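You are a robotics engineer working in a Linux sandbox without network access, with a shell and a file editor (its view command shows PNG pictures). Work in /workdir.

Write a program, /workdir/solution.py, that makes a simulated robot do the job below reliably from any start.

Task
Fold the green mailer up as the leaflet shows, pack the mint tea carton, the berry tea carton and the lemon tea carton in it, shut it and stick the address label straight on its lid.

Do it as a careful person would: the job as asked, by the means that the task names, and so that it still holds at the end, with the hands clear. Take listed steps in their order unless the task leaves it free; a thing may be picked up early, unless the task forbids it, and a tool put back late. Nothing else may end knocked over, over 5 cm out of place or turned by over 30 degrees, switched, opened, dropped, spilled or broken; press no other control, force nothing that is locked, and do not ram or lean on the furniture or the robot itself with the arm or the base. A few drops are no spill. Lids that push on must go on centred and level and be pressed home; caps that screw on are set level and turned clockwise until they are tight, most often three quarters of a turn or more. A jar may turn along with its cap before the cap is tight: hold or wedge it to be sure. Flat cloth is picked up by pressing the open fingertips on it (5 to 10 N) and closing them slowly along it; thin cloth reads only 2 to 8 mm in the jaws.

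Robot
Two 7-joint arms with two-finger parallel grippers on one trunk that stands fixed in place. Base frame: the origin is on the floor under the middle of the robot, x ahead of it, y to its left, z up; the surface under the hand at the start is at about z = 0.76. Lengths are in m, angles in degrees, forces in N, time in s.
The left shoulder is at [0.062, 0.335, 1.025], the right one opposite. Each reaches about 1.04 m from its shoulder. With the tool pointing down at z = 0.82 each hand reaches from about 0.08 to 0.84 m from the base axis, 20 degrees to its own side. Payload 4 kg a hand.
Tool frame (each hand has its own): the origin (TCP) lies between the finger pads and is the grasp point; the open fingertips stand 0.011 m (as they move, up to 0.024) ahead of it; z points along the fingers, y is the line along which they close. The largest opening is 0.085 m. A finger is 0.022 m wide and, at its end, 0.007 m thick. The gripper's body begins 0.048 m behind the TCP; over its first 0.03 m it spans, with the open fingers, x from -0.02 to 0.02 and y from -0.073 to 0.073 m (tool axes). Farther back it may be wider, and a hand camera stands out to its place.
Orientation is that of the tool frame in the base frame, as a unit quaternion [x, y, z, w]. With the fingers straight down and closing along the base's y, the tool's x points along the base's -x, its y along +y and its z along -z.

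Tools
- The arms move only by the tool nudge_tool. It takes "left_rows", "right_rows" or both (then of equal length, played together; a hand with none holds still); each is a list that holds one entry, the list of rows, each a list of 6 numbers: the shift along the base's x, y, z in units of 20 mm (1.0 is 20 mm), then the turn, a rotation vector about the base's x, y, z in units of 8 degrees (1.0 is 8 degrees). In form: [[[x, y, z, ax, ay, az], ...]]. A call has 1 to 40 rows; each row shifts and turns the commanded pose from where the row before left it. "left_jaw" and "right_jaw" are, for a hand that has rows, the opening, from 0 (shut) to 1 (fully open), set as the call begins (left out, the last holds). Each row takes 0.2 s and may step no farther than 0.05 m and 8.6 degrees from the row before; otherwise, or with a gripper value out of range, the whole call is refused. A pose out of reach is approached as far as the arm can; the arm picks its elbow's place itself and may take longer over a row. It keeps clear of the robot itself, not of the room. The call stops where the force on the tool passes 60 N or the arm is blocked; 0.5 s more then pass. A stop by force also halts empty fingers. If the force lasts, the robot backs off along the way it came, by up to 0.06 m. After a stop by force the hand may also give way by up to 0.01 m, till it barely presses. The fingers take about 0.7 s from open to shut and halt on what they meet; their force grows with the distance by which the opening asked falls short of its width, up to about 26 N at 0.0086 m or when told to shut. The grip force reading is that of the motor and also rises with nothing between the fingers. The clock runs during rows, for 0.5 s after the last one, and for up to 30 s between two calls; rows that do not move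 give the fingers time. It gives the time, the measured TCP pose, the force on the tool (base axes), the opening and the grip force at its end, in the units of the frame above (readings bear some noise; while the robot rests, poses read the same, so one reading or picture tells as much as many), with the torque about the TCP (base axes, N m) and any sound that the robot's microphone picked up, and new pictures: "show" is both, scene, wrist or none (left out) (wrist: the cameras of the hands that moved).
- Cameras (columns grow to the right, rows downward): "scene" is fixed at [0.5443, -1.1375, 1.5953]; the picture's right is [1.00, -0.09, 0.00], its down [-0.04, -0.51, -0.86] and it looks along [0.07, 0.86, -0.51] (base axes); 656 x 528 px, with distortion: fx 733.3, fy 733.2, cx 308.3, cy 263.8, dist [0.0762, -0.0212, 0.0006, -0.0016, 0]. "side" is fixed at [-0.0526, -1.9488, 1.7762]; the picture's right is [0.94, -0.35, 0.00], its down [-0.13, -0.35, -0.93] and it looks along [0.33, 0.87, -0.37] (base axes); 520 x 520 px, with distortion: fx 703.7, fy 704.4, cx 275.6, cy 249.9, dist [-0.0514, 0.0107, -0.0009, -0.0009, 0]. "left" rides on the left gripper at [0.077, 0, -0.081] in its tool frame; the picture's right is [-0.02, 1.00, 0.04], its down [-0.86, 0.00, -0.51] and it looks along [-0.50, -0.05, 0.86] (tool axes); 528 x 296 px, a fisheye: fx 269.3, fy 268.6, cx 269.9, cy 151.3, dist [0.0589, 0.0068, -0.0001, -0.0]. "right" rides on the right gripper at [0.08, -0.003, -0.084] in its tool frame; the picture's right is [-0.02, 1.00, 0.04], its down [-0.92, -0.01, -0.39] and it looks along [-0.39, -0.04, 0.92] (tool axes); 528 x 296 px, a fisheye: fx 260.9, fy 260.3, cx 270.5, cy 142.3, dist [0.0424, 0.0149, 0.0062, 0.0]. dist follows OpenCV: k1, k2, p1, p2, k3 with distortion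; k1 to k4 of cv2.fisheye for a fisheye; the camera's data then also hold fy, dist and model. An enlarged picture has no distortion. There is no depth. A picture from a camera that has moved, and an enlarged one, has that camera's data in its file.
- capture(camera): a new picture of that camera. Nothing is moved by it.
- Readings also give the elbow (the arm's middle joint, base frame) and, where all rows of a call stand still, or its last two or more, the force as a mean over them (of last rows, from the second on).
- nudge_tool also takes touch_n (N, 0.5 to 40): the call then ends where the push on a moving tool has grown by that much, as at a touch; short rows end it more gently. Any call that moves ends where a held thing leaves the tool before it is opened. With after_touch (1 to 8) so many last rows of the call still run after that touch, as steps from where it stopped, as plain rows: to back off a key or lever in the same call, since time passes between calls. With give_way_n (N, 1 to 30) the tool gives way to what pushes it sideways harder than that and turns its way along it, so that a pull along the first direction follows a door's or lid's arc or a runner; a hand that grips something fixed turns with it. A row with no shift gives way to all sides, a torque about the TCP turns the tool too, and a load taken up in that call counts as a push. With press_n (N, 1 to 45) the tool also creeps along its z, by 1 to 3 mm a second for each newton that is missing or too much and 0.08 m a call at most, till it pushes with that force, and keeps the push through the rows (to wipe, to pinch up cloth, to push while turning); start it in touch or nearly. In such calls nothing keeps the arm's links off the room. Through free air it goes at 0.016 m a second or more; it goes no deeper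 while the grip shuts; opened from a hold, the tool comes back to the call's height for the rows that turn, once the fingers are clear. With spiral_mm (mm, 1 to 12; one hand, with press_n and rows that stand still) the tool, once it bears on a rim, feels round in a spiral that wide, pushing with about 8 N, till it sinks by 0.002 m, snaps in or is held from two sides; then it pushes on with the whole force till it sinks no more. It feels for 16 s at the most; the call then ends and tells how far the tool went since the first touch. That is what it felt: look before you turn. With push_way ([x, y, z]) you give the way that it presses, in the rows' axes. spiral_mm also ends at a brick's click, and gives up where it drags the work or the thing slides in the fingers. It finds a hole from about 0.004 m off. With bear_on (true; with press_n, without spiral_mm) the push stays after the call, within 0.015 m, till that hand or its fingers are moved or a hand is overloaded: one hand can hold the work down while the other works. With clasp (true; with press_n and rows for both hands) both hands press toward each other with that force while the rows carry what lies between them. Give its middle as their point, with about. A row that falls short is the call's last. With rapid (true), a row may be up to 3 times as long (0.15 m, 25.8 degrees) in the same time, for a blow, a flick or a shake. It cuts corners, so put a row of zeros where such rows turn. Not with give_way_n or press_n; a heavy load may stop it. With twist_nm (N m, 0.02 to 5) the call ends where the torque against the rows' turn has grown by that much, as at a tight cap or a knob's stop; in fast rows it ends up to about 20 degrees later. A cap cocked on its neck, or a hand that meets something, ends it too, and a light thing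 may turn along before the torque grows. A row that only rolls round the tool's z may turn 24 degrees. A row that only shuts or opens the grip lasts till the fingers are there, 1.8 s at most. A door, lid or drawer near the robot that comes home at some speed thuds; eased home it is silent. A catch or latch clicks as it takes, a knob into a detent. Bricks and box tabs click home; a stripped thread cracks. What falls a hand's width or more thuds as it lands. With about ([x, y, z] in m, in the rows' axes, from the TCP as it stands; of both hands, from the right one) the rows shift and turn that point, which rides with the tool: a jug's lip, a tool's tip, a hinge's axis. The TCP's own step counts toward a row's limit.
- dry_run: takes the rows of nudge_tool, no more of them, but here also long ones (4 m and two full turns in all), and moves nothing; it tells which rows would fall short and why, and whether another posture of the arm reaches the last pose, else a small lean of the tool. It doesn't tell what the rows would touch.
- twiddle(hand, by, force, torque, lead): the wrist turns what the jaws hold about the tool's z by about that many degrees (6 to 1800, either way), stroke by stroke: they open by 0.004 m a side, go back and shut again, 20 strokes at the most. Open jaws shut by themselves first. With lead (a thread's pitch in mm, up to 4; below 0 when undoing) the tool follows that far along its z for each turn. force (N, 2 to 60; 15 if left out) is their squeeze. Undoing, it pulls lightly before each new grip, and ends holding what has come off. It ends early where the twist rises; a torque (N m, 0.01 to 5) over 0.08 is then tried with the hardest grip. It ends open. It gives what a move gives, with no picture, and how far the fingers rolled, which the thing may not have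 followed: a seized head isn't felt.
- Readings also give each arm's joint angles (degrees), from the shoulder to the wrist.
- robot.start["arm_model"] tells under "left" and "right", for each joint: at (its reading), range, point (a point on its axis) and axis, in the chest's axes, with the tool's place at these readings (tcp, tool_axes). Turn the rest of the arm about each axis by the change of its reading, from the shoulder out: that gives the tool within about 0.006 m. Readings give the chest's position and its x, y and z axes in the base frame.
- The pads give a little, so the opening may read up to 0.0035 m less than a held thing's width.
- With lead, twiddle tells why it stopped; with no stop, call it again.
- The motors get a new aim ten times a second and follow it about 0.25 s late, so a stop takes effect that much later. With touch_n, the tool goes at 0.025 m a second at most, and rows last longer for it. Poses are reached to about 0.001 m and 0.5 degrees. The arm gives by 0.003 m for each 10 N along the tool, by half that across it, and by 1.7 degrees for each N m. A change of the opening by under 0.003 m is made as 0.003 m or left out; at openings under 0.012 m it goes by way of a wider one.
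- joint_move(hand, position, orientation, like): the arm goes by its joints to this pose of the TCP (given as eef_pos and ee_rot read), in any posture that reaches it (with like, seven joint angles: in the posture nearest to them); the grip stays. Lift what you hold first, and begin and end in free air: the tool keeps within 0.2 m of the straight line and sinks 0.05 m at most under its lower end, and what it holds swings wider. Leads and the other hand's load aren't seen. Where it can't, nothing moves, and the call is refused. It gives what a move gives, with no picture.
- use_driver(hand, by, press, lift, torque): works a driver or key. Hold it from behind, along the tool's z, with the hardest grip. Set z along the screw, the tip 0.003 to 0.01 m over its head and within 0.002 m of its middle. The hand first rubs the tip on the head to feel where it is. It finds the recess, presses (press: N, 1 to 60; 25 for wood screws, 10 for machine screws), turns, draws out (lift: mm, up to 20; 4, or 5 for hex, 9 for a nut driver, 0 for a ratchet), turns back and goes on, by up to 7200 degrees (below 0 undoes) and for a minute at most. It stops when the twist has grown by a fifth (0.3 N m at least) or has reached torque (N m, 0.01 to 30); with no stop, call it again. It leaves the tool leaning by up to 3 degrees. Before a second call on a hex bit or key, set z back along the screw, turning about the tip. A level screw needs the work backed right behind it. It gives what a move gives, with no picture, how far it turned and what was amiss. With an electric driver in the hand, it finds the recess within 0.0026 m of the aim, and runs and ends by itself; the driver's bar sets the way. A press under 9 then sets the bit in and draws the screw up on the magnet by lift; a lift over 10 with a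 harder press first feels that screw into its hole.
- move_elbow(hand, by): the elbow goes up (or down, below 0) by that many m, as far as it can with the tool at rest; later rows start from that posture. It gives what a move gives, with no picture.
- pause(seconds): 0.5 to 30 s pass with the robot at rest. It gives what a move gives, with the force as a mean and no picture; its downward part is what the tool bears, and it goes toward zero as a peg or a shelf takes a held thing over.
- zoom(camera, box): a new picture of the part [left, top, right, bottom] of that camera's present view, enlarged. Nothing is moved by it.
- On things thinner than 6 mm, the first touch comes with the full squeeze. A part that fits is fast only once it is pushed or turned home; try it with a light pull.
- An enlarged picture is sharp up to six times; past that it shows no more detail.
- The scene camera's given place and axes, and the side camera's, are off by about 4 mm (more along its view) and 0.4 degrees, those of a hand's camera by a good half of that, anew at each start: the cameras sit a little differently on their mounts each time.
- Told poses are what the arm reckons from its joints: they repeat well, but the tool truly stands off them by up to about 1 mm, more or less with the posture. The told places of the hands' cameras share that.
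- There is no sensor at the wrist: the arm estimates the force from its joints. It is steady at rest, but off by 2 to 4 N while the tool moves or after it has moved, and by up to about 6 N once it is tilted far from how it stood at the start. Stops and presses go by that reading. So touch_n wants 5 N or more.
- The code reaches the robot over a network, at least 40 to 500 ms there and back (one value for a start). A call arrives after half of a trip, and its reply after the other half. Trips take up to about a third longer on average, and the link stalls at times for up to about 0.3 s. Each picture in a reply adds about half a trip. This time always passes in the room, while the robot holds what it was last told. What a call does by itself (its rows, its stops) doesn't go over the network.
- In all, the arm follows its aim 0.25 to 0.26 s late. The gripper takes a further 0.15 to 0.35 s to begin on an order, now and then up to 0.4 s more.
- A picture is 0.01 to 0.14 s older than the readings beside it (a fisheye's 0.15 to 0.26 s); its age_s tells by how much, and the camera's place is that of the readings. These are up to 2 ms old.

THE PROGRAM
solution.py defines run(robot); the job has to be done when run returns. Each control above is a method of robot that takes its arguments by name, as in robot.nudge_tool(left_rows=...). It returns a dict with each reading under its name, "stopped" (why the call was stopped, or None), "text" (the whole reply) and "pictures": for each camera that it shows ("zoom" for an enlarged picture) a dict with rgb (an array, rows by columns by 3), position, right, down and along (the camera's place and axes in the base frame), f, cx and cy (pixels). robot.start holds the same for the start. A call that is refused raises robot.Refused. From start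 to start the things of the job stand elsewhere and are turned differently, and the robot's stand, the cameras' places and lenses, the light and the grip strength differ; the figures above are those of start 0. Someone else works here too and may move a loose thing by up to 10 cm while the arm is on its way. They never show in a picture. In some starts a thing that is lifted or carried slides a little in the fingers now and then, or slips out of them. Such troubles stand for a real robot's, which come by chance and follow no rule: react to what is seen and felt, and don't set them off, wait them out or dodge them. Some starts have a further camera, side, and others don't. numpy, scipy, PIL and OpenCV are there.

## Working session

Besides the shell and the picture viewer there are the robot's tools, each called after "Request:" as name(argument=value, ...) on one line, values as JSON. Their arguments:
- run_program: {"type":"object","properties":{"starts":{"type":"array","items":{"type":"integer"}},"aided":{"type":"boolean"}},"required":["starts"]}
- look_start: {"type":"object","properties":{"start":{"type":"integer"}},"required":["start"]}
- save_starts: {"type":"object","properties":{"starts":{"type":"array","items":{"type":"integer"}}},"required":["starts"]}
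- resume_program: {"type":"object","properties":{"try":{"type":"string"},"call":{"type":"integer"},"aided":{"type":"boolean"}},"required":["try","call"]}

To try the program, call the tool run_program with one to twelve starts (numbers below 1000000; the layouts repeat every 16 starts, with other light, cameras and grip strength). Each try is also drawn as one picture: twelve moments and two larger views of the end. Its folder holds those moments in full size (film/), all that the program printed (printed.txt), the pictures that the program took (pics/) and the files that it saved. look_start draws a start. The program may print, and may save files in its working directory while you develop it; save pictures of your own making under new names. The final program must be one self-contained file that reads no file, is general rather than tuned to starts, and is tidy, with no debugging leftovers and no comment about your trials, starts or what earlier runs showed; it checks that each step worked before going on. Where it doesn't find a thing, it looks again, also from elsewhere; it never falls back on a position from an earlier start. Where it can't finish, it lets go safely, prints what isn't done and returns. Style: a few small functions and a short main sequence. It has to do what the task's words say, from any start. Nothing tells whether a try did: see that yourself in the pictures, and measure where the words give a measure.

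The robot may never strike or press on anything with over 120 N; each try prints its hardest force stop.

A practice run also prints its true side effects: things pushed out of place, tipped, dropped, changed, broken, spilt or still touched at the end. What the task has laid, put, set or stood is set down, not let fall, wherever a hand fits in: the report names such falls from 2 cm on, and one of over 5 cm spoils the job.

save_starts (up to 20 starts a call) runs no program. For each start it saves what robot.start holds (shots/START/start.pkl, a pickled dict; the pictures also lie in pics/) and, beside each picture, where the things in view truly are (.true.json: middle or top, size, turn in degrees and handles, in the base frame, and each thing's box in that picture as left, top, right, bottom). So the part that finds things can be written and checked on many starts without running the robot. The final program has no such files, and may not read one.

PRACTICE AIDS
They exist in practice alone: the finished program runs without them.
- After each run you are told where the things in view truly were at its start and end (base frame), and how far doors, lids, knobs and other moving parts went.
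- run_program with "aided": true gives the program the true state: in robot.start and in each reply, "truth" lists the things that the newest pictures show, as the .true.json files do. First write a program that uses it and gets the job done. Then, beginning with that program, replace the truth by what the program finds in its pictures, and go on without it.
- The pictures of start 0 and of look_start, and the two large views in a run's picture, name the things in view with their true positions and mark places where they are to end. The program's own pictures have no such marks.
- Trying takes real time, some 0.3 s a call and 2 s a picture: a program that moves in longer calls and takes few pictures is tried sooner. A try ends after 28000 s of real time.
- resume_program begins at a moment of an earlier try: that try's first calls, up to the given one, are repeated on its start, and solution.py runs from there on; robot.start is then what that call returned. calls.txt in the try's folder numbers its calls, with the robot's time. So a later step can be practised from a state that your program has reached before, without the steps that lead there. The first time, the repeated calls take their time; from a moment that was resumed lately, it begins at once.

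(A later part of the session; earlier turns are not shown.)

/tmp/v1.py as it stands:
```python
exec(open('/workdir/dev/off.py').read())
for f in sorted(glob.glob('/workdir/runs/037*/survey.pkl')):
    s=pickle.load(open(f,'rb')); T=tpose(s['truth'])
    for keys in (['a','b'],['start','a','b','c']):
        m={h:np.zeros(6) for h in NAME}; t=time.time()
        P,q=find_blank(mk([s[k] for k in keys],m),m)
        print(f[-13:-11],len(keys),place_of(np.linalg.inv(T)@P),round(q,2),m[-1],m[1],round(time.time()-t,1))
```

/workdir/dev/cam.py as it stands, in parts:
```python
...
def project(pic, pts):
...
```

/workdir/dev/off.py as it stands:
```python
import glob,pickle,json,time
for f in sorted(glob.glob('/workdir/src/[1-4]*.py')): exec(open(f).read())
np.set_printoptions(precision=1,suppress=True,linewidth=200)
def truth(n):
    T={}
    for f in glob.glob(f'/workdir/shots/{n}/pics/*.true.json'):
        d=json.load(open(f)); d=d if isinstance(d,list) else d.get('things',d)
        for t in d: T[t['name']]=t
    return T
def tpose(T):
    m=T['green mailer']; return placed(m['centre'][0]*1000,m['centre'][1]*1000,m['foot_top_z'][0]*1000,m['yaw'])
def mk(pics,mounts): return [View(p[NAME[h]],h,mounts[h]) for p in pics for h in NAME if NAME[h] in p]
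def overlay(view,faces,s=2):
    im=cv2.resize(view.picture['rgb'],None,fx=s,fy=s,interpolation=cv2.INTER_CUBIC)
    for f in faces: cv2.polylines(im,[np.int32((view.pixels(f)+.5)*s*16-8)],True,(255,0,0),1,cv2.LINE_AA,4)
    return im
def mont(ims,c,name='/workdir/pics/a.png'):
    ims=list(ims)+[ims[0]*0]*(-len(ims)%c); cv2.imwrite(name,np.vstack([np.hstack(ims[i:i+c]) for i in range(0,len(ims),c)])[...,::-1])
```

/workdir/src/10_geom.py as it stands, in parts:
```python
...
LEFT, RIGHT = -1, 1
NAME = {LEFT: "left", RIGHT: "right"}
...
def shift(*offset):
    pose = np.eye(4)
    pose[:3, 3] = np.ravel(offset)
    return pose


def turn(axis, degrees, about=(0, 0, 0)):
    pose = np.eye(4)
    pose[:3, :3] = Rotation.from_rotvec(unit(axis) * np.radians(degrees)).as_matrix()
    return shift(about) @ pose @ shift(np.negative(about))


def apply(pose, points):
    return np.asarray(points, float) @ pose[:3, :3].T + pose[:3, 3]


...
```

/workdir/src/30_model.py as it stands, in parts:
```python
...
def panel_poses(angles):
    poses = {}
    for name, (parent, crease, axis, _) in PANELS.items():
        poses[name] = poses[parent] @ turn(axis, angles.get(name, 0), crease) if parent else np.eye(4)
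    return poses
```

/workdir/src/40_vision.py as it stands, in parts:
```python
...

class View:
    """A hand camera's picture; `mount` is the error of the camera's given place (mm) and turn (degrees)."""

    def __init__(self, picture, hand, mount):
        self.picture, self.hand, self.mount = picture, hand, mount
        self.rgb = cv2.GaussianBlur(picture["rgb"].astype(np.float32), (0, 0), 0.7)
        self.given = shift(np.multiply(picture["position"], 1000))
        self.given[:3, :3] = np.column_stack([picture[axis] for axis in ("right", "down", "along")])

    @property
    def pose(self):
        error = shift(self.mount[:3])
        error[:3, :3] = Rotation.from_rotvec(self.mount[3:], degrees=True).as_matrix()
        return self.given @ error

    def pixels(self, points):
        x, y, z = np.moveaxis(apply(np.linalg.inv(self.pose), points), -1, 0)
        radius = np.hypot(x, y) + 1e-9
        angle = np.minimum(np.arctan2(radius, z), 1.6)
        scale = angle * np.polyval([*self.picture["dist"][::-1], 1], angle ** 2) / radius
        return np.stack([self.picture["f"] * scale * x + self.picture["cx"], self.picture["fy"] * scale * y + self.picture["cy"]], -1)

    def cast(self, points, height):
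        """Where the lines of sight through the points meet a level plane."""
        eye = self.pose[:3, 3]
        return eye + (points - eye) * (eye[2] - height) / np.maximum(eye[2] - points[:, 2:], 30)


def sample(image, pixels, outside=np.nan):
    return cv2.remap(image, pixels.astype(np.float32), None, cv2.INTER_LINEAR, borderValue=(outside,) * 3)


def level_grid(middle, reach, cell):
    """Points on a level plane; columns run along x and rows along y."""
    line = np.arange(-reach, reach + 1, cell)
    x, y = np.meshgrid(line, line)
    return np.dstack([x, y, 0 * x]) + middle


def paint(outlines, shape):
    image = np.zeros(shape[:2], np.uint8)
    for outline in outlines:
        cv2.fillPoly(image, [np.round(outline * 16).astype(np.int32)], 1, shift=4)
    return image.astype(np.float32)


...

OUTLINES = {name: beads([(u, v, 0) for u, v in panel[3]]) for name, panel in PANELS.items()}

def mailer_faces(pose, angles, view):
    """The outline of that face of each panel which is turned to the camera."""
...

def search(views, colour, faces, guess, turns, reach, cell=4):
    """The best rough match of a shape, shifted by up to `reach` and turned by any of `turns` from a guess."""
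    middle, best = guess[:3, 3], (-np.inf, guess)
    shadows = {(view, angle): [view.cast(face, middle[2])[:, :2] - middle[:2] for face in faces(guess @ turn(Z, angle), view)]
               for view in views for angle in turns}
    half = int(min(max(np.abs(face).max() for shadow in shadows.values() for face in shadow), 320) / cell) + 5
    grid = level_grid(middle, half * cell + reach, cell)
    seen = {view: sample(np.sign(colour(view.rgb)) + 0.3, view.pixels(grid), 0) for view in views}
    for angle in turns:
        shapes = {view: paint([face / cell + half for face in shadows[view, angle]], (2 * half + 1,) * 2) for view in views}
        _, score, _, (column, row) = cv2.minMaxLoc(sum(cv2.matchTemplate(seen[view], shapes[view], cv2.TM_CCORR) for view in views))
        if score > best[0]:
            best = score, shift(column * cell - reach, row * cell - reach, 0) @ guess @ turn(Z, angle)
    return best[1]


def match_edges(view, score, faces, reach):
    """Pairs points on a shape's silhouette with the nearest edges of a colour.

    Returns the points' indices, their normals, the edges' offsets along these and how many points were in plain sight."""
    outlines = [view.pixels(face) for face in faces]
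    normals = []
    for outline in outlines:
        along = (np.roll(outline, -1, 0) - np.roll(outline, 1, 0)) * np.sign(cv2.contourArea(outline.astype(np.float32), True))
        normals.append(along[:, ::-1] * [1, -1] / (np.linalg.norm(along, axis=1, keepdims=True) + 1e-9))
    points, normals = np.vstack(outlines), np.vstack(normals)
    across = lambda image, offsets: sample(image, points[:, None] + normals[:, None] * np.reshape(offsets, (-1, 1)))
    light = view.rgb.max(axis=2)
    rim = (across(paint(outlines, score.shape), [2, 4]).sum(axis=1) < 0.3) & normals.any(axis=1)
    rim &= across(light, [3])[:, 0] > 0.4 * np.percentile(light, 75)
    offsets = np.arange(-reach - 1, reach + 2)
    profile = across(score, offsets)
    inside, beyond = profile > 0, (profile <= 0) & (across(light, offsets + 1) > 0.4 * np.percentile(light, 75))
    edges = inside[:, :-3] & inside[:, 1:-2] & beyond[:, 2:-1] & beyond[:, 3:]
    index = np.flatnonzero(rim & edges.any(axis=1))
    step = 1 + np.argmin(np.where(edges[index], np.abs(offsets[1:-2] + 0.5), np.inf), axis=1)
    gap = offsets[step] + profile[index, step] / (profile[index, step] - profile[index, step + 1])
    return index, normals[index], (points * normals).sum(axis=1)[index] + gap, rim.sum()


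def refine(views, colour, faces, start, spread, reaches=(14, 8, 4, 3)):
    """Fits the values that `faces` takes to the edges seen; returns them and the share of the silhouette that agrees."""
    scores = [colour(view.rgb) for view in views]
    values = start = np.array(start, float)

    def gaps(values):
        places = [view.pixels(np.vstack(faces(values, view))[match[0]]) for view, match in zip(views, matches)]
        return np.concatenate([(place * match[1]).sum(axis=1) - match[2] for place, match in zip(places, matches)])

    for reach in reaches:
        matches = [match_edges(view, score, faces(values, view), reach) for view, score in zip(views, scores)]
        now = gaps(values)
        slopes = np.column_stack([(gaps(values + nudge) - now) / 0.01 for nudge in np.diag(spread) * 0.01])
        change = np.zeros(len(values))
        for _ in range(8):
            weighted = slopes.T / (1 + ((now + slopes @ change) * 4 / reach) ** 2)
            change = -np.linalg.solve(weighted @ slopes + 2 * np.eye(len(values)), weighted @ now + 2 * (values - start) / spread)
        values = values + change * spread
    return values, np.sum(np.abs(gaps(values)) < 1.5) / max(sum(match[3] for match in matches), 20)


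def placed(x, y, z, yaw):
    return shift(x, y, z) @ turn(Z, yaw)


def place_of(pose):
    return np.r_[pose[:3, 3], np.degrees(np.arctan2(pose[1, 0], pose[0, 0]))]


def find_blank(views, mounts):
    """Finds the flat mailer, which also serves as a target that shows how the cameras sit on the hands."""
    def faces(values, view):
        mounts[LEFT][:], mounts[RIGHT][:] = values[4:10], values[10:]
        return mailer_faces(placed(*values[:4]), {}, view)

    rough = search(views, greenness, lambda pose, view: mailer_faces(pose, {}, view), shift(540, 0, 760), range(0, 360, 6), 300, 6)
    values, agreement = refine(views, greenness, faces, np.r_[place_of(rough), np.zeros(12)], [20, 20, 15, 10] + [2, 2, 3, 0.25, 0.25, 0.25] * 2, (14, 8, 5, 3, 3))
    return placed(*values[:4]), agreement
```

```bash
cd /workdir && cat > /tmp/v2.py <<'E'
exec(open('/workdir/dev/off.py').read())
for n in range(16):
    s=pickle.load(open(f'/workdir/shots/{n}/start.pkl','rb')); T=tpose(truth(n))
    m={h:np.zeros(6) for h in NAME}
    P,q=find_blank(mk([s['pictures']],m),m)
    print(n,place_of(np.linalg.inv(T)@P),round(q,2),m[-1],m[1])
E
python3 /tmp/v2.py
```

```text
0 [  2.9   9.  -14.4   0.2] 0.82 [ 3.  -0.4 -0.5 -0.3  0.3  0.1] [-3.   0.4 -0.3 -0.2 -0.4 -0. ]
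1 [  1.4   2.6 -10.7  -0.1] 0.74 [ 3.4 -0.2  1.7 -0.   0.2 -0. ] [-3.4  0.2 -2.  -0.  -0.2 -0. ]
2 [ 1.2  7.3 -7.2 -0.2] 0.92 [ 0.3 -0.3  2.  -0.1  0.   0. ] [-0.4  0.4 -2.2 -0.2  0.   0. ]
3 [ 0.6  3.4 -3.8  0.2] 0.96 [ 3.5 -0.7  3.1 -0.1  0.3 -0.1] [-3.5  0.8 -2.9 -0.2 -0.1  0.2]
4 [ 4.4  1.5 -5.7 -0.4] 0.86 [ 3.2  0.4  0.4 -0.2  0.3 -0.1] [-3.2 -0.4  0.2 -0.3 -0.3  0.1]
5 [ 3.1  4.1 -8.8 -0.5] 0.87 [ 2.6  0.7 -0.5 -0.1 -0.1 -0.1] [-2.6 -0.8  0.5 -0.1 -0.3  0. ]
6 [ 1.8  5.  -6.1  0.5] 0.89 [ 2.1 -1.1  3.1  0.2  0.1  0.1] [-2.2  0.9 -3.3 -0.3 -0.2 -0. ]
7 [ 5.5  2.2 -8.1 -0.4] 0.88 [ 2.8 -1.2 -4.8  0.   0.1  0.1] [-2.8  0.7  4.4 -0.2 -0.3 -0. ]
8 [ 2.2  0.3 -3.9  0.3] 0.96 [ 2.4  0.8  0.6 -0.2  0.   0. ] [-2.5 -0.7 -0.5 -0.1 -0.2 -0.1]
9 [ 1.   0.5 -4.5  0.1] 0.82 [ 3.1 -0.1  5.1  0.   0.2  0.1] [-2.8  0.4 -6.3 -0.2  0.1 -0.2]
10 [  1.1   2.9 -10.1   0.7] 0.9 [ 1.6 -1.3 -0.2  0.1  0.3 -0.1] [-1.7  1.1  0.4 -0.3 -0.2  0.2]
11 [ 1.8  0.5 -5.6 -0.4] 0.98 [ 0.4  0.2  2.3 -0.   0.2 -0.1] [-0.5 -0.2 -2.5 -0.2 -0.1  0. ]
12 [ 1.6 -1.4 -2.4 -0.5] 0.97 [ 1.4  0.7 -3.9 -0.2  0.2  0.1] [-1.5 -0.6  4.  -0.  -0.   0. ]
13 [ 3.4  4.5 -7.5 -0.5] 0.87 [ 5.3 -2.  -3.5 -0.   0.1  0.1] [-5.5  1.3  2.3 -0.2 -0.3  0.1]
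14 [ 5.5  2.1 -9.9 -0.2] 0.97 [ 2.   1.1 -1.6 -0.1 -0.  -0.2] [-1.8 -1.2  0.5  0.  -0.1  0.1]
15 [ 0.9  2.8 -3.2 -0.4] 0.94 [ 2.2  0.6 -1.8 -0.   0.1 -0.1] [-2.2 -0.5  1.8  0.1 -0.2  0.1]
```

```bash
cd /workdir && python3 - <<'E'
s=open('src/40_vision.py').read()
s=s.replace("""    gap = offsets[step] + profile[index, step] / (profile[index, step] - profile[index, step + 1])
    return index, normals[index], (points * normals).sum(axis=1)[index] + gap, rim.sum()
""","""    places = points[index] + normals[index] * (offsets[step, None] + 0.5)
    return index, normals[index], (sharpen(view, places, normals[index]) * normals[index]).sum(axis=1), rim.sum()
""")
s=s.replace("def match_edges","""def sharpen(view, places, normals):
    \"\"\"Moves points near an edge to where the colour is halfway between those on its two sides.\"\"\"
    for _ in range(2 if len(places) else 0):
        colours = sample(view.rgb, places[:, None] + normals[:, None] * np.linspace(-2.5, 2.5, 11)[:, None])
        colours = colours - colours[:, -1:]
        share = (colours * colours[:, :1]).sum(axis=2) / ((colours[:, :1] ** 2).sum(axis=2) + 1e-9)
        places = places + normals * np.nan_to_num(np.clip(share, 0, 1).mean(axis=1) - 0.5)[:, None] * 5.5
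    return places


def match_edges""")
open('src/40_vision.py','w').write(s)
E
python3 /tmp/v1.py | awk '$2==2'; python3 /tmp/v2.py | cut -d']' -f1,2 | cut -c1-36 | paste - - ; cat > /tmp/v3.py <<'E'
exec(open('/workdir/dev/off.py').read())
s=pickle.load(open('/workdir/runs/037_start17/survey.pkl','rb')); m={h:np.zeros(6) for h in NAME}
V=mk([s['a'],s['b']],m); P,q=find_blank(V,m)
mont([overlay(V[3],mailer_faces(P,{},V[3]),3)[:,420:1320]],1)
E
python3 /tmp/v3.py
```

```text
17 2 [-1.  -1.6 -5.  -0.5] 0.87 [ 2.2 -2.  -2.2  0.2  0.1  0. ] [ 1.2  0.5  0.7 -0.1 -0.  -0.1] 1.0
20 2 [-0.5  0.6 -3.9 -0.7] 0.96 [3.8 0.7 1.6 0.1 0.4 0.1] [-0.1 -0.7 -1.1  0.1  0.   0. ] 1.0
21 2 [-0.9 -0.1 -5.5 -0.6] 0.88 [ 5.1  1.5 -0.1  0.1  0.2  0.2] [ 1.6  1.7  3.2  0.3 -0.1  0. ] 1.0
22 2 [-0.9  0.  -2.7 -0.4] 0.96 [ 0.5  1.2  1.1 -0.   0.1 -0.2] [ 2.   2.1  1.5 -0.1  0.1 -0.2] 0.9
23 2 [ 0.6 -1.3 -2.6  0.1] 0.95 [ 1.   1.1  0.8 -0.1  0.3 -0.2] [-0.   0.2 -0.1 -0.  -0.1 -0.2] 1.0
26 2 [ 1.4 -1.3 -2.   0.5] 0.9 [-0.9  1.4  2.1 -0.2 -0.   0.2] [ 0.9  1.6  1.6 -0.2 -0.  -0.1] 0.9
0 [ 2.   1.1 -4.5 -0. ] 0.94 [ 0.9 -	1 [-0.9  0.2 -3.1 -0.3] 0.89 [ 0.2  
2 [ 1.8  0.4 -1.  -0.4] 0.92 [-1.5 -	3 [ 1.6 -1.9 -0.4  0.5] 0.97 [-0.4 -
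4 [ 0.9 -1.1  0.  -0.4] 0.93 [ 0.3  	5 [ 0.7 -1.8 -2.7 -0.2] 0.94 [-1.1  
6 [ 2.4 -0.6 -0.7  0.4] 0.96 [-0.1 -	7 [ 1.6 -0.7 -2.1 -0.4] 0.95 [ 0.4 -
8 [ 1.2 -2.1 -1.5  0.4] 0.98 [ 0.6  	9 [-2.8  1.   2.   0.3] 0.88 [-0.7 -
10 [-0.5 -1.4 -3.7  0.7] 0.97 [-0.4 	11 [ 2.1 -0.8 -3.5 -0.3] 1.0 [-0.4  
12 [-2.2 -2.3  0.3 -0.4] 0.99 [-1.  	13 [ 2.8 -0.8 -1.3 -0.4] 0.92 [ 1.7 
14 [ 1.8 -0.6 -5.2 -0.1] 0.99 [-0.6 	15 [-0.3 -1.7  0.5 -0.2] 0.95 [-0.6 
```

View /workdir/pics/a.png

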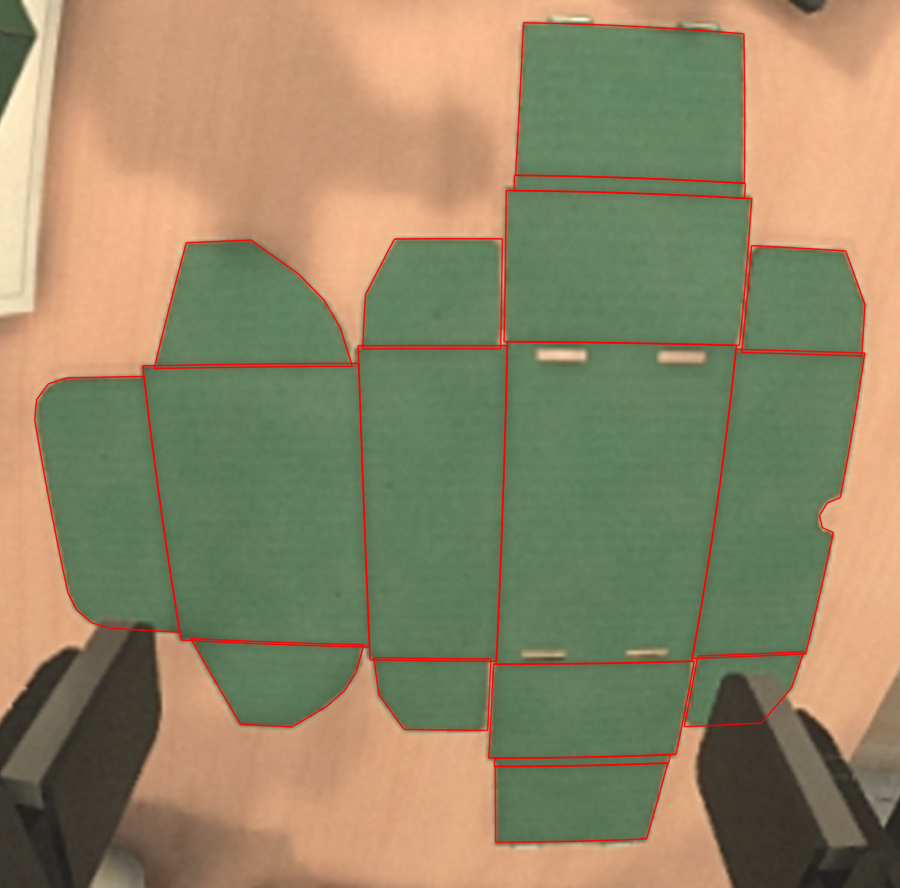

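```bash
cd /workdir && cat > /tmp/v4.py <<'E'
exec(open('/workdir/dev/off.py').read())
old=sharpen
for gam in (1,2.2):
  def sharpen(view,p,n):
    class V: rgb=cv2.GaussianBlur((view.picture['rgb'].astype(np.float32)/255)**gam,(0,0),0.5)
    return old(V,p,n)
  for free in (1e-4,10):
    R=[]
    for f in sorted(glob.glob('/workdir/runs/037*/survey.pkl')):
        s=pickle.load(open(f,'rb')); T=tpose(s['truth']); m={h:np.zeros(6) for h in NAME}
        V=mk([s[k] for k in ('start','a','b','c')],m)
        def faces(v,view):
            m[LEFT][:],m[RIGHT][:]=v[4:10],v[10:16]
            return mailer_faces(placed(*v[:4])@np.diag([1+v[16]/1000,1+v[17]/1000,1,1]),{},view)
        v,q=refine(V,greenness,faces,np.r_[place_of(T),np.zeros(14)],[20,20,15,10]+[2,2,3,.25,.25,.25]*2+[free]*2,(8,5,3,3))
        R.append(np.r_[place_of(np.linalg.inv(T)@placed(*v[:4])),q*100,v[16:],v[6],v[12]])
    print(gam,free,np.mean(R,0),np.std(R,0))
E
python3 /tmp/v4.py
```

```text
1 0.0001 [-0.1 -0.5 -3.6 -0.2 92.6  0.  -0.   0.1  1.1] [0.8 0.8 1.2 0.4 3.9 0.  0.  1.2 1.6]
1 10 [-0.3 -0.4 -3.8 -0.2 92.4  3.7  1.2 -0.2  0.6] [0.9 0.8 1.4 0.4 4.  1.6 1.8 1.3 1.4]
2.2 0.0001 [-0.1 -0.7 -3.4 -0.2 91.5  0.  -0.   0.4  1.6] [0.7 0.8 1.1 0.4 4.7 0.  0.  1.2 1.5]
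2.2 10 [-0.3 -0.5 -3.8 -0.2 91.3  5.5  2.9 -0.   0.8] [0.9 0.7 1.3 0.4 4.5 2.1 2.2 1.2 1.4]
```

```bash
cd /workdir && cat > /tmp/v4.py <<'E'
exec(open('/workdir/dev/off.py').read())
for zs in ((1.5,),(0,3)):
  def mailer_faces(pose,angles,view): return [apply(pose@p,OUTLINES[n]+z*Z) for n,p in panel_poses(angles).items() for z in zs]
  for keys in (('start','a','b','c'),('start',)):
    R=[]
    for f in sorted(glob.glob('/workdir/runs/037*/survey.pkl')):
        s=pickle.load(open(f,'rb')); T=tpose(s['truth']); m={h:np.zeros(6) for h in NAME}
        V=mk([s[k] for k in keys],m)
        def faces(v,view):
            m[LEFT][:],m[RIGHT][:]=v[4:10],v[10:16]
            return mailer_faces(placed(*v[:4]),{},view)
        v,q=refine(V,greenness,faces,np.r_[place_of(T),np.zeros(12)],[20,20,15,10]+[2,2,3,.25,.25,.25]*2,(8,5,3,3))
        R.append(np.r_[place_of(np.linalg.inv(T)@placed(*v[:4])),q*100,v[6],v[12]])
    print(zs,keys,np.mean(R,0),np.std(R,0))
E
python3 /tmp/v4.py
```

```text
(1.5,) ('start', 'a', 'b', 'c') [-0.2 -0.5 -2.2 -0.2 92.8  0.   1.1] [0.8 0.8 1.2 0.4 3.7 1.3 1.5]
(1.5,) ('start',) [ 1.2 -0.5 -1.5 -0.3 93.8 -0.6  0.6] [0.9 1.1 1.3 0.4 3.9 1.  1.1]
(0, 3) ('start', 'a', 'b', 'c') [-0.2 -0.4 -2.5 -0.2 91.9  0.   1. ] [0.8 0.8 1.3 0.4 4.2 1.3 1.5]
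(0, 3) ('start',) [ 1.2 -0.4 -1.9 -0.3 93.5 -0.8  0.8] [0.9 1.2 1.3 0.4 4.1 1.2 1.2]
```

```bash
cd /workdir && python3 - <<'E'
s=open('src/40_vision.py').read()
a=s.index('def mailer_faces'); b=s.index('def search')
s=s[:a]+'''def mailer_faces(pose, angles=None):
    return [apply(pose @ panel, OUTLINES[name]) for name, panel in panel_poses(angles or {}).items()]


'''+s[b:]
s=s.replace("(u, v, 0) for u, v in panel[3]","(u, v, 1.5) for u, v in panel[3]")
s=s.replace("faces(guess @ turn(Z, angle), view)","faces(guess @ turn(Z, angle))")
s=s.replace("""        places = [view.pixels(np.vstack(faces(values, view))[match[0]])""","""        points = np.vstack(faces(values))
        places = [view.pixels(points[match[0]])""").replace("faces(values, view)","faces(values)")
s=s.replace("mailer_faces(placed(*values[:4]), {}, view)","mailer_faces(placed(*values[:4]))").replace("lambda pose, view: mailer_faces(pose, {}, view)","mailer_faces")
open('src/40_vision.py','w').write(s)
E
cat > /tmp/v5.py <<'E'
exec(open('/workdir/dev/off.py').read()); exec(open('/workdir/dev/cam.py').read())
ims=[]
for n in range(16):
    s=pickle.load(open(f'/workdir/shots/{n}/start.pkl','rb')); T=truth(n); P=tpose(T)
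    y,x=np.meshgrid(np.arange(760,-620,-4),np.arange(1100,220,-4)); G=np.dstack([x,y,0*x+P[2,3]]).astype(float)
    V=mk([s['pictures']],{h:np.zeros(6) for h in NAME})
    im=sample(s['pictures']['scene']['rgb'].astype(np.float32),project(s['pictures']['scene'],G/1000),0)*.6
    L,R=[sample(v.rgb,v.pixels(G)) for v in V]
    mid=(V[0].pose[1,3]+V[1].pose[1,3])/2
    for I,ok in ((L,y<mid),(R,y>=mid),(L,y>=mid),(R,y<mid)):
        g=ok&(I.max(2)>62); im[g]=I[g]
    im=im.astype(np.uint8).copy()
    for k in (300,500,700,900): cv2.line(im,(0,(1100-k)//4),(400,(1100-k)//4),(0,0,255))
    for k in (-400,0,400): cv2.line(im,((760-k)//4,0),((760-k)//4,300),(0,0,255))
    for k in ('water jug','milk jug'):
        if k in T: cv2.circle(im,(int(760-T[k]['centre'][1]*1000)//4,int(1100-T[k]['centre'][0]*1000)//4),13,(255,0,0))
    if n==2: print(T.get('water jug'),T.get('label feeder'))
    cv2.putText(im,str(n),(3,18),0,.7,(255,255,0),2); ims.append(im)
mont(ims,4)
E
python3 /tmp/v5.py
```

```text
{'name': 'water jug', 'centre': [0.736, 0.662, 0.865], 'size': [0.175, 0.119, 0.21], 'yaw': 71.0, 'tilt': 0, 'foot_top_z': [0.76, 0.97], 'handles': [[0.763, 0.738, 0.893]], 'box': [311, 232, 401, 370]} {'name': 'label feeder', 'centre': [0.613, -0.192, 0.797], 'size': [0.12, 0.118, 0.075], 'yaw': -93.0, 'tilt': 0, 'foot_top_z': [0.76, 0.835], 'box': [-46, 139, 16, 206]}
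```

View /workdir/pics/a.png

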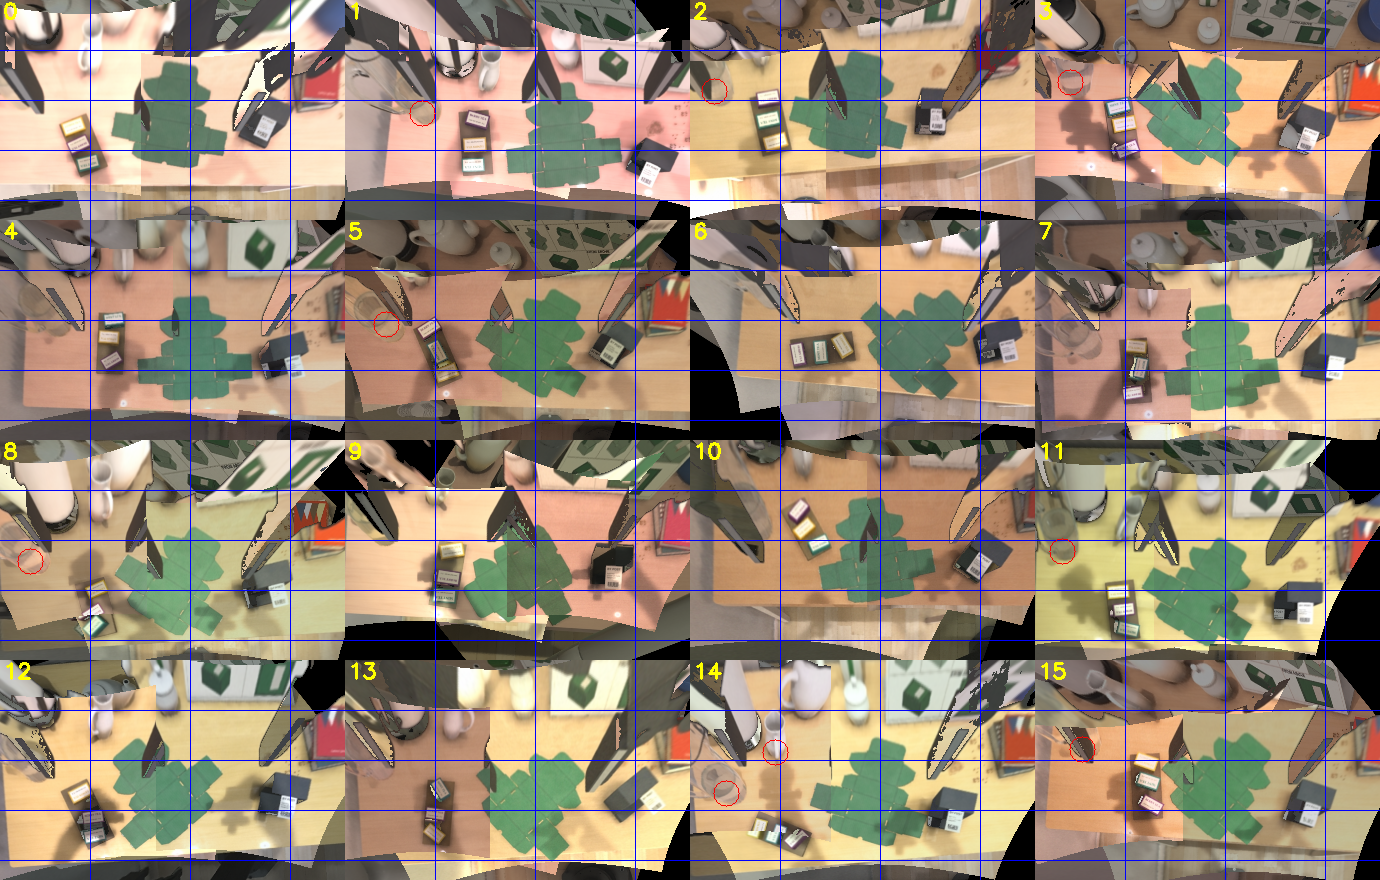

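```bash
cd /workdir
python3 - <<'E'
s=open('src/40_vision.py').read()
a=s.index('class View')
s='''

def channels(rgb):
    return np.moveaxis(rgb, -1, 0)


def green(rgb):
    r, g, b = channels(rgb)
    return (g > 1.12 * r + 2) & (g > 1.02 * b)


def dark(rgb):
    light = rgb.max(axis=2)
    return light < 0.42 * np.percentile(light, 75)


def black(rgb):
    light = rgb.max(axis=2)
    return (light < 0.55 * np.percentile(light, 75)) & (rgb.min(axis=2) > 0.68 * light)


def white(rgb):
    least = cv2.morphologyEx(rgb.min(axis=2), cv2.MORPH_CLOSE, np.ones((7, 7)))
    return least > 0.58 * np.percentile(least, 97)


def filled(mask):
    """Fills in the coloured rims of the cartons."""
    mask = cv2.morphologyEx(mask.astype(np.uint8), cv2.MORPH_OPEN, np.ones((2, 2)))
    rims, _ = cv2.findContours(cv2.morphologyEx(mask, cv2.MORPH_CLOSE, np.ones((7, 7))), cv2.RETR_EXTERNAL, cv2.CHAIN_APPROX_SIMPLE)
    return paint([cv2.convexHull(rim) for rim in rims], mask.shape) > 0


def teal(rgb):
    r, g, b = channels(rgb)
    return filled((g > 1.3 * r) & (b > 0.9 * g) & (b < 1.4 * g))


def purple(rgb):
    r, g, b = channels(rgb)
    return filled((r > 1.5 * g) & (b > 1.2 * g) & (b > 0.5 * r))


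def yellow(rgb):
    r, g, b = channels(rgb)
    return filled((b < 0.48 * g) & (g > 0.65 * r) & (g < r))


CARTONS = {"mint": teal, "berry": purple, "lemon": yellow}


class Camera:
    """What is learnt about a hand's camera: the error of its given place (mm) and turn (degrees), and its colour cast."""

    def __init__(self):
        self.error, self.gains = np.zeros(6), np.ones(3, np.float32)


'''+s[a:]
a=s.index('class View'); b=s.index('    def pixels')
s=s[:a]+'''class View:
    """One picture of a hand's camera."""

    def __init__(self, picture, camera):
        self.picture, self.camera = picture, camera
        self.raw = cv2.GaussianBlur(picture["rgb"].astype(np.float32), (0, 0), 0.7)
        self.given = shift(np.multiply(picture["position"], 1000))
        self.given[:3, :3] = np.column_stack([picture[axis] for axis in ("right", "down", "along")])

    @property
    def rgb(self):
        return self.raw * self.camera.gains

    @property
    def pose(self):
        error = shift(self.camera.error[:3])
        error[:3, :3] = Rotation.from_rotvec(self.camera.error[3:], degrees=True).as_matrix()
        return self.given @ error

'''+s[b:]
s=s.replace("return cv2.remap(image, pixels","return cv2.remap(image.astype(np.float32), pixels")
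s=s.replace("""    seen = {view: sample(np.sign(colour(view.rgb)) + 0.3, view.pixels(grid), 0) for view in views}
    for angle in turns:
        shapes = {view: paint([face / cell + half for face in shadows[view, angle]], (2 * half + 1,) * 2) for view in views}
""","""    seen = {view: sample(colour(view.rgb) - 0.35, view.pixels(grid), 0) for view in views}
    for angle in turns:
        shapes = {view: paint([face / cell + half for face in shadows[view, angle]], (2 * half + 1,) * 2) for view in views}
        shapes = {view: 2 * shape - cv2.dilate(shape, np.ones((9, 9))) for view, shape in shapes.items()}
""")
a=s.index("    light = view.rgb.max(axis=2)\n    rim"); b=s.index("    edges = inside")
s=s[:a]+"""    ground = ~mask if colour is white else ~mask & ~dark(view.rgb)
    rim = (across(paint(outlines, mask.shape), [2, 4]).sum(axis=1) < 0.3) & (across(mask | ground, [3])[:, 0] > 0.5)
    offsets = np.arange(-reach - 1, reach + 2)
    inside = across(mask, offsets) > 0.5
    beyond = ~inside & (across(ground, offsets + 1) > 0.5)
"""+s[b:]
s=s.replace("def match_edges(view, score,","def match_edges(view, colour,").replace("    outlines = [view.pixels(face) for face in faces]\n","    mask, outlines = colour(view.rgb), [view.pixels(face) for face in faces]\n")
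s=s.replace("    scores = [colour(view.rgb) for view in views]\n","").replace("match_edges(view, score, faces(values), reach) for view, score in zip(views, scores)","match_edges(view, colour, faces(values), reach) for view in views")
a=s.index('def find_blank')
s=s[:a]+'''def find_blank(views, cameras):
    """Finds the flat mailer, which also shows how the cameras sit on the hands and how they render colours."""
    def faces(values):
        cameras[LEFT].error, cameras[RIGHT].error = values[4:10], values[10:]
        return mailer_faces(placed(*values[:4]))

    rough = search(views, green, mailer_faces, shift(540, 0, 760), range(0, 360, 6), 300, 6)
    spread = [20, 20, 15, 10] + [2, 2, 3, 0.25, 0.25, 0.25] * 2
    values, agreement = refine(views, green, faces, np.r_[place_of(rough), np.zeros(12)], spread, (14, 8, 5, 3, 3))
    if agreement < 0.7:
        return None
    for camera in cameras.values():
        shade = np.median(np.vstack([view.raw[green(view.raw)] for view in views if view.camera is camera]), axis=0)
        camera.gains = np.float32([0.58, 1, 0.72] * (shade[1] / shade))
    return placed(*values[:4])


def block_faces(pose, length, width, height):
    """The top and the sides of a block whose top's middle is at the pose."""
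    top = np.array([(-1, -1, 0), (1, -1, 0), (1, 1, 0), (-1, 1, 0)]) * (length / 2, width / 2, 0)
    sides = [(a, b, b - height * Z, a - height * Z) for a, b in zip(top, np.roll(top, 1, axis=0)) if height]
    share = np.linspace(0, 1, 12, endpoint=False)[:, None]
    return [apply(pose, np.vstack([a + (b - a) * share for a, b in zip(face, np.roll(face, -1, axis=0))])) for face in [top] + sides]


def find_block(views, colour, size, guess, reach, slack):
    """Finds a level block; `slack` tells how unsure its top's height and its size are. Returns its pose, size and agreement."""
    rough = search(views, colour, lambda pose: block_faces(pose, *size), guess, range(-90, 90, 10), reach, 3)
    faces = lambda values: block_faces(placed(*values[:4]), *values[4:], size[2])
    values, agreement = refine(views, colour, faces, [*place_of(rough), *size[:2]], [10, 10, slack[0], 10, slack[1], slack[1]], (10, 6, 3, 3))
    return placed(*values[:4]), values[4:], agreement


def clearance_map(views, pose):
    """A function that tells how far the flat mailer would lie from the dark things beside it."""
    cell, blank = 4, mailer_faces(pose)
    grid = level_grid(pose[:3, 3], 520, cell)
    cells = lambda points: (points - grid[0, 0])[:, :2] / cell
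    free = cv2.dilate(paint(map(cells, blank), grid.shape), np.ones((5, 5))) > 0
    free |= grid[..., 0] < np.vstack(blank)[:, 0].min() + 40
    for view in views:
        light = sample(view.rgb[..., 1], view.pixels(grid))
        free |= light > 0.7 * np.nanpercentile(light, 75)
    free = cv2.morphologyEx(free.astype(np.uint8), cv2.MORPH_CLOSE, np.ones((3, 3)))
    distance = cell * (cv2.distanceTransform(free, cv2.DIST_L2, 5) - cv2.distanceTransform(1 - free, cv2.DIST_L2, 5))
    outline = np.vstack(list(OUTLINES.values()))
    return lambda pose: sample(distance, cells(apply(pose, outline))[None], 0).min()


def plan_slide(start, clearance):
    """Poses that take the blank to where it lies square to the robot, as far from the tall things on the left as it can."""
    squeeze = lambda pose: 10 * max(0, 18 - clearance(pose))
    nearest = max(485, np.vstack(mailer_faces(start))[:, 0].min() + 75)
    goals = [placed(x, y, start[2, 3], -90) for x in nearest + np.array([0, 12, 24]) for y in start[1, 3] + np.arange(-120, 121, 4)]
    goal = min(goals, key=lambda pose: squeeze(pose) + squeeze(work_place(pose)) + pose[0, 3] + 0.2 * abs(pose[1, 3] + 110))
    first, last = (place_of(pose @ shift(HUB)) for pose in (start, goal))
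    first[3] = (first[3] + 270) % 360 - 270
    path = [placed(*state) @ shift(-HUB) for state in np.linspace(first, last, int(abs(first[3] + 90) / 15) + 2)[1:-1]]
    detour = lambda pose: min(range(-60, 61, 6), key=lambda y: squeeze(shift(0, y, 0) @ pose) + abs(y))
    return [shift(0, detour(pose), 0) @ pose for pose in path] + [goal]


def work_place(pose):
    """Where the mailer is worked on once its lid is off the table."""
    return placed(max(pose[0, 3], 520), *pose[1:3, 3], -90)
'''
open('src/40_vision.py','w').write(s)
s=open('src/30_model.py').read()
s=s.replace("226.7))\n","226.7))\nHUB = np.array([0, 40, 0])\nCARTON, LABEL, FEEDER = (80, 49, 17), (50, 70, 0), (120, 105, 60)\n",1)
open('src/30_model.py','w').write(s)
s=open('dev/off.py').read()
s=s.replace("View(p[NAME[h]],h,mounts[h])","View(p[NAME[h]],mounts[h])")
open('dev/off.py','w').write(s)
E
cat > /tmp/v6.py <<'E'
exec(open('/workdir/dev/off.py').read())
def rectd(pose,t):
    R=placed(*np.multiply(t['centre'],1000),t['yaw']); q=np.abs(apply(np.linalg.inv(R),np.vstack(mailer_faces(pose)))[:,:2])-np.multiply(t['size'][:2],500)
    return (np.linalg.norm(np.maximum(q,0),axis=1)+np.minimum(q.max(1),0)).min()
for f in sorted(glob.glob('/workdir/runs/037*/survey.pkl')):
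    s=pickle.load(open(f,'rb')); T=s['truth']; m={h:Camera() for h in NAME}
    V=mk([s[k] for k in 'abc'],m); P=find_blank(V,m); z=tpose(T)[2,3]
    c=clearance_map(V,P); path=plan_slide(P,c)
    print(f[-13:-11],place_of(path[-1]),[(int(c(p)),int(rectd(p,T['label feeder'])),int(rectd(p,T['tea carton board']))) for p in path])
    for k,col in CARTONS.items():
        t=T[k+' tea carton']; G=np.r_[np.multiply(t['centre'][:2],1000),t['foot_top_z'][1]*1000,t['yaw']]; out=[]
        p=shift(540,250,z+25)
        for W,r,sl in ((V,300,(6,3)),([View(s['d']['left'],m[LEFT])],120,(2,3))):
            p,sz,q=find_block(W,col,CARTON,p,r,sl); e=place_of(p)-G; e[3]=(e[3]+90)%180-90; out+=[e,sz-np.multiply(t['size'][:2],1000),round(q,2)]
        print('  ',k[0],*out)
    p,sz,q=find_block([v for v in V if v.camera is m[RIGHT]],black,FEEDER,shift(540,-300,z+60),240,(1,1)); print('   feeder',p[:2,3]-np.multiply(T['label feeder']['centre'][:2],1000))
E
python3 /tmp/v6.py
```

```text
17 [485.  -81.5 756.2 -90. ] [(27, 49, 25)]
   m [271.7 179.4   2.7 -58.1] [-5.8 -2. ] 0.13 [286.7 152.4   2.7 -78.1] [-6. -2.] 0.0
   b [215.  23.   1. -44.] [-6. -2.] 0.0 [323. -67.   1.  46.] [-6. -2.] 0.0
   l [310.  13.   1. -63.] [-6. -2.] 0.0 [418. -77.   1.  27.] [-6. -2.] 0.0
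   feeder [34.2 38.4]
20 [485.  -26.6 764.4 -90. ] [(22, 23, 69)]
   m [ -4.2   3.6 -24.6  10.5] [ 4.6 -1. ] 0.16 [ 11.7 -12.8 -24.4   0. ] [5.1 5.5] 0.85
   b [-269.   83.   -1.   29.] [5. 4.] 0.0 [-233.  101.   -1.  -61.] [5. 4.] 0.0
   l [-355.   73.   -1.   64.] [5. 4.] 0.0 [-319.   91.   -1.  -26.] [5. 4.] 0.0
   feeder [ 5.7 -1.2]
21 [485.   31.8 763.9 -90. ] [(67, 56, 68), (45, 41, 38), (35, 28, 32)]
   m [-5.6 -1.5 -0.   1.4] [-6.1 -5.7] 0.17 [ 6.2  3.5 -0.4  5.1] [-5.2 -4.3] 0.2
   b [-268.  -84.    0.   87.] [-5. -2.] 0.0 [-388.    6.    0.  -53.] [-5. -2.] 0.0
   l [ -6.5 -39.6  -2.9  28.3] [-5.5 -2.4] 0.02 [-24.5   8.4  -2.9 -61.7] [-5. -2.] 0.0
   feeder [ 5.6 -3.2]
22 [ 485.  -135.9  761.5  -90. ] [(18, 30, 17), (22, 21, 19), (16, 23, 13)]
   m [-107.  104.    1.   25.] [-2.  0.] 0.0 [-215.  137.    1.  -15.] [-2.  0.] 0.0
   b [-98.  19.   1.  20.] [-2.  0.] 0.0 [-206.   52.    1.  -20.] [-2.  0.] 0.0
   l [-1.3  1.8  4.  -1.9] [-4.5 -3.2] 0.16 [-1.4  2.9  3.9  4.7] [-3.1 -0.4] 0.19
   feeder [ 8.4 30. ]
23 [485.  -51.7 750.7 -90. ] [(19, 16, 125)]
   m [-260.  -32.    1.  -17.] [0. 1.] 0.0 [-350.   16.    1.   73.] [0. 1.] 0.0
   b [-165.  -62.    1.   51.] [0. 1.] 0.0 [-255.  -14.    1.  -39.] [0. 1.] 0.0
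   l [-24.2  -4.4  -2.1  31. ] [-1.8  0.6] 0.07 [ 1.6 -2.5 -2.7  0.3] [-1.  -2.4] 0.75
   feeder [ 5.1 -2.9]
26 [526.4 -59.5 766.4 -90. ] [(18, 8, 96)]
   m [  14.  -165.8    6.1  -57.2] [3.7 2.9] 0.06 [   2.  -285.8    6.1   82.8] [3. 3.] 0.0
   b [-525.  -11.    1.   10.] [3. 3.] 0.0 [-441. -101.    1.  -80.] [3. 3.] 0.0
   l [-454.   10.    1.   19.] [3. 3.] 0.0 [-370.  -80.    1.  -71.] [3. 3.] 0.0
   feeder [10.8 -8.4]
```

```bash
cd /workdir && cat > /tmp/v7.py <<'E'
exec(open('/workdir/dev/off.py').read())
np.set_printoptions(precision=2)
for n in range(16):
    s=pickle.load(open(f'/workdir/shots/{n}/start.pkl','rb')); T=truth(n); m={h:Camera() for h in NAME}
    V=mk([s['pictures']],m); P=find_blank(V,m); out=[]
    for k in CARTONS:
        t=T[k+' tea carton']; R=placed(*np.multiply(t['centre'][:2],1000),t['foot_top_z'][1]*1000,t['yaw'])
        c=np.nanmedian(sample(V[0].rgb,V[0].pixels(block_faces(R,t['size'][0]*1000-5,t['size'][1]*1000-5,0)[0])[None])[0],0); out.append((c/c[1])[[0,2]])
    print(n,P is not None,m[LEFT].gains[[0,2]],*out)
s=pickle.load(open('/workdir/runs/037_start17/survey.pkl','rb')); m={h:Camera() for h in NAME}
V=mk([s[k] for k in 'abcd'],m); find_blank(V[:6],m)
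ims=[]
for v in (V[4],V[6]): ims+=[v.rgb.clip(0,255).astype(np.uint8),np.uint8(np.dstack([purple(v.rgb),yellow(v.rgb),teal(v.rgb)])*255)]
mont(ims,2)
E
python3 /tmp/v7.py
```

```text
0 True [0.74 0.9 ] [0.6  0.78] [1.04 1.01] [0.92 0.57]
1 True [0.75 0.86] [0.59 0.81] [1.12 1.08] [0.95 0.54]
2 True [0.84 0.96] [0.6  0.82] [1.12 0.99] [1.03 0.53]
3 True [0.81 0.87] [0.7  0.81] [1.17 1.1 ] [1.06 0.46]
4 True [0.75 0.85] [0.68 0.78] [1.03 0.97] [0.91 0.57]
5 True [0.71 0.97] [0.71 0.82] [1.1  0.93] [0.91 0.44]
6 True [0.78 0.93] [0.66 0.83] [1.   0.91] [0.95 0.54]
7 True [0.75 0.91] [0.59 0.94] [1.08 1.04] [0.93 0.53]
8 True [0.77 0.93] [nan nan] [1.07 1.  ] [0.93 0.35]
9 True [0.84 1.03] [0.63 0.86] [1.08 1.1 ] [1.01 0.55]
10 True [0.81 0.91] [0.82 0.73] [1.09 0.81] [1.01 0.55]
11 True [0.9  1.06] [0.71 0.9 ] [1.09 1.02] [1.   0.57]
12 True [0.81 0.91] [0.67 0.87] [1.11 0.99] [0.98 0.55]
13 True [0.77 0.93] [0.79 0.84] [1.12 0.93] [0.98 0.52]
14 True [0.77 0.88] [0.72 0.91] [1.02 0.95] [0.86 0.5 ]
15 True [0.78 1.04] [0.59 0.91] [1.29 1.32] [0.98 0.55]/tmp/v7.py:8: RuntimeWarning: All-NaN slice encountered
  c=np.nanmedian(sample(V[0].rgb,V[0].pixels(block_faces(R,t['size'][0]*1000-5,t['size'][1]*1000-5,0)[0])[None])[0],0); out.append((c/c[1])[[0,2]])
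```

View /workdir/pics/a.png

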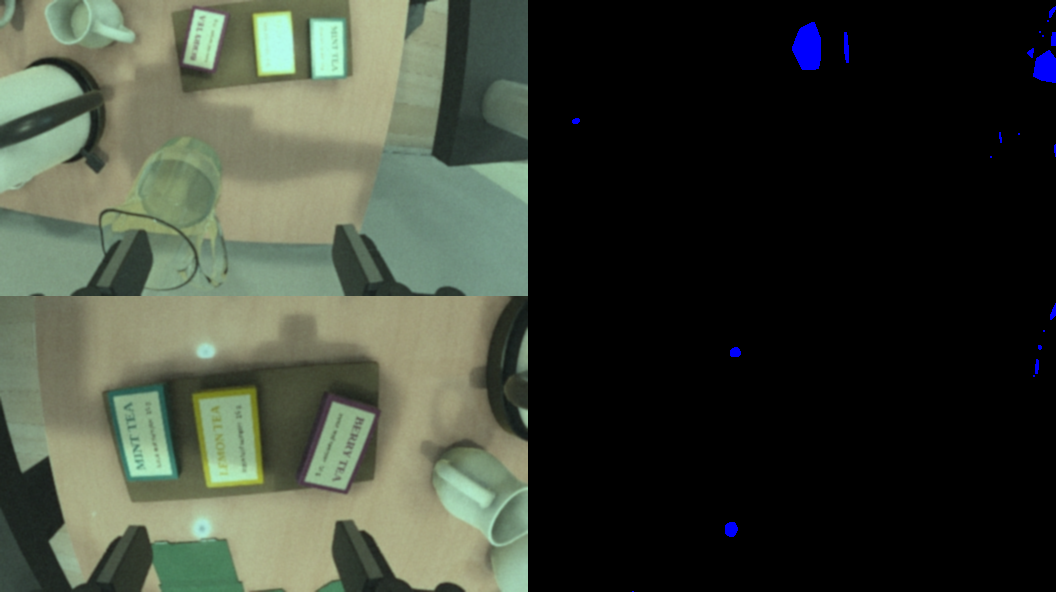

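```bash
cd /workdir && sed -i 's/\[0.58, 1, 0.72\]/[0.68, 1, 0.79]/' src/40_vision.py && cat > /tmp/v7.py <<'E'
exec(open('/workdir/dev/off.py').read())
import warnings; warnings.simplefilter('ignore')
np.set_printoptions(precision=0)
def hs(v,pts):
    c=np.nanmedian(sample(v.rgb,v.pixels(pts)[None])[0],0); h=cv2.cvtColor(c[None,None].astype(np.float32),cv2.COLOR_RGB2HSV)[0,0]; return h*[1,100,1]
def row(v,T):
    out=[]
    for k in CARTONS:
        t=T[k+' tea carton']; R=placed(*np.multiply(t['centre'][:2],1000),t['foot_top_z'][1]*1000,t['yaw'])
        best=[]
        for dx in (-2,0,2):
          for dy in (-2,0,2): best.append(hs(v,block_faces(shift(dx,dy,0)@R,t['size'][0]*1000-4,t['size'][1]*1000-4,0)[0]))
        out.append(max(best,key=lambda h:h[1]))
    out.append(hs(v,block_faces(R,64,32,0)[0]))
    t=T['tea carton board']; R=placed(*np.multiply(t['centre'][:2],1000),t['foot_top_z'][1]*1000,t['yaw'])
    out+=[hs(v,block_faces(R,t['size'][0]*1000+d,t['size'][1]*1000+d,0)[0]) for d in (-12,70)]
    return out
for f in sorted(glob.glob('/workdir/runs/037*/survey.pkl')):
    s=pickle.load(open(f,'rb')); m={h:Camera() for h in NAME}; V=mk([s[k] for k in 'abcd'],m); find_blank(V[:6],m); print(f[-13:-11],*row(V[6],s['truth']))
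for n in (0,2,3,8,9,11,12,13,14,15):
    s=pickle.load(open(f'/workdir/shots/{n}/start.pkl','rb')); m={h:Camera() for h in NAME}; V=mk([s['pictures']],m); find_blank(V,m); print(n,*row(V[0],truth(n)))
E
python3 /tmp/v7.py | tr -d '.' | tr -s ' '
```

```text
17 [152 27 101] [330 31 87] [ 53 65 139] [ 82 14 181] [20 24 99] [ 26 26 190]
20 [190 32 96] [324 29 88] [ 48 62 134] [ 47 30 157] [22 26 87] [ 38 41 186]
21 [177 29 88] [330 30 83] [ 42 48 146] [ 38 13 172] [ 25 28 122] [ 29 38 211]
22 [168 36 82] [336 26 115] [ 49 63 170] [ 58 16 209] [ 39 33 124] [ 18 21 223]
23 [165 30 88] [320 37 112] [ 39 61 153] [ 24 16 176] [ 24 34 120] [ 37 45 187]
26 [169 28 130] [307 30 97] [ 49 52 176] [ 86 8 213] [ 53 11 110] [ 33 23 172]
0 [153 33 116] [336 21 117] [ 52 52 206] [135 12 254] [ 42 32 122] [ 81 14 233]
2 [156 29 129] [333 25 135] [ 40 57 196] [ 44 14 240] [ 36 34 118] [ 38 36 234]
3 [172 34 123] [335 34 132] [ 44 62 208] [ 37 6 229] [ 51 19 110] [ 26 36 218]
8 [nan nan nan] [339 22 143] [ 52 63 141] [ 64 21 173] [ 41 24 102] [ 44 22 155]
9 [169 32 92] [301 25 83] [ 41 55 205] [ 33 6 225] [ 48 30 148] [ 25 23 251]
11 [176 18 102] [316 27 130] [ 44 48 205] [ 21 8 259] [ 25 25 127] [ 44 34 237]
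12 [168 23 74] [28 30 91] [ 44 50 198] [ 74 10 244] [ 41 29 123] [ 44 37 240]
13 [164 19 88] [ 5 27 83] [ 45 54 115] [ 43 23 143] [35 36 82] [ 29 31 164]
14 [183 22 151] [339 22 73] [ 58 46 171] [ 84 17 224] [ 47 32 115] [ 49 31 209]
15 [179 30 136] [331 35 99] [ 44 50 215] [244 4 242] [ 23 35 129] [ 27 35 217]
```

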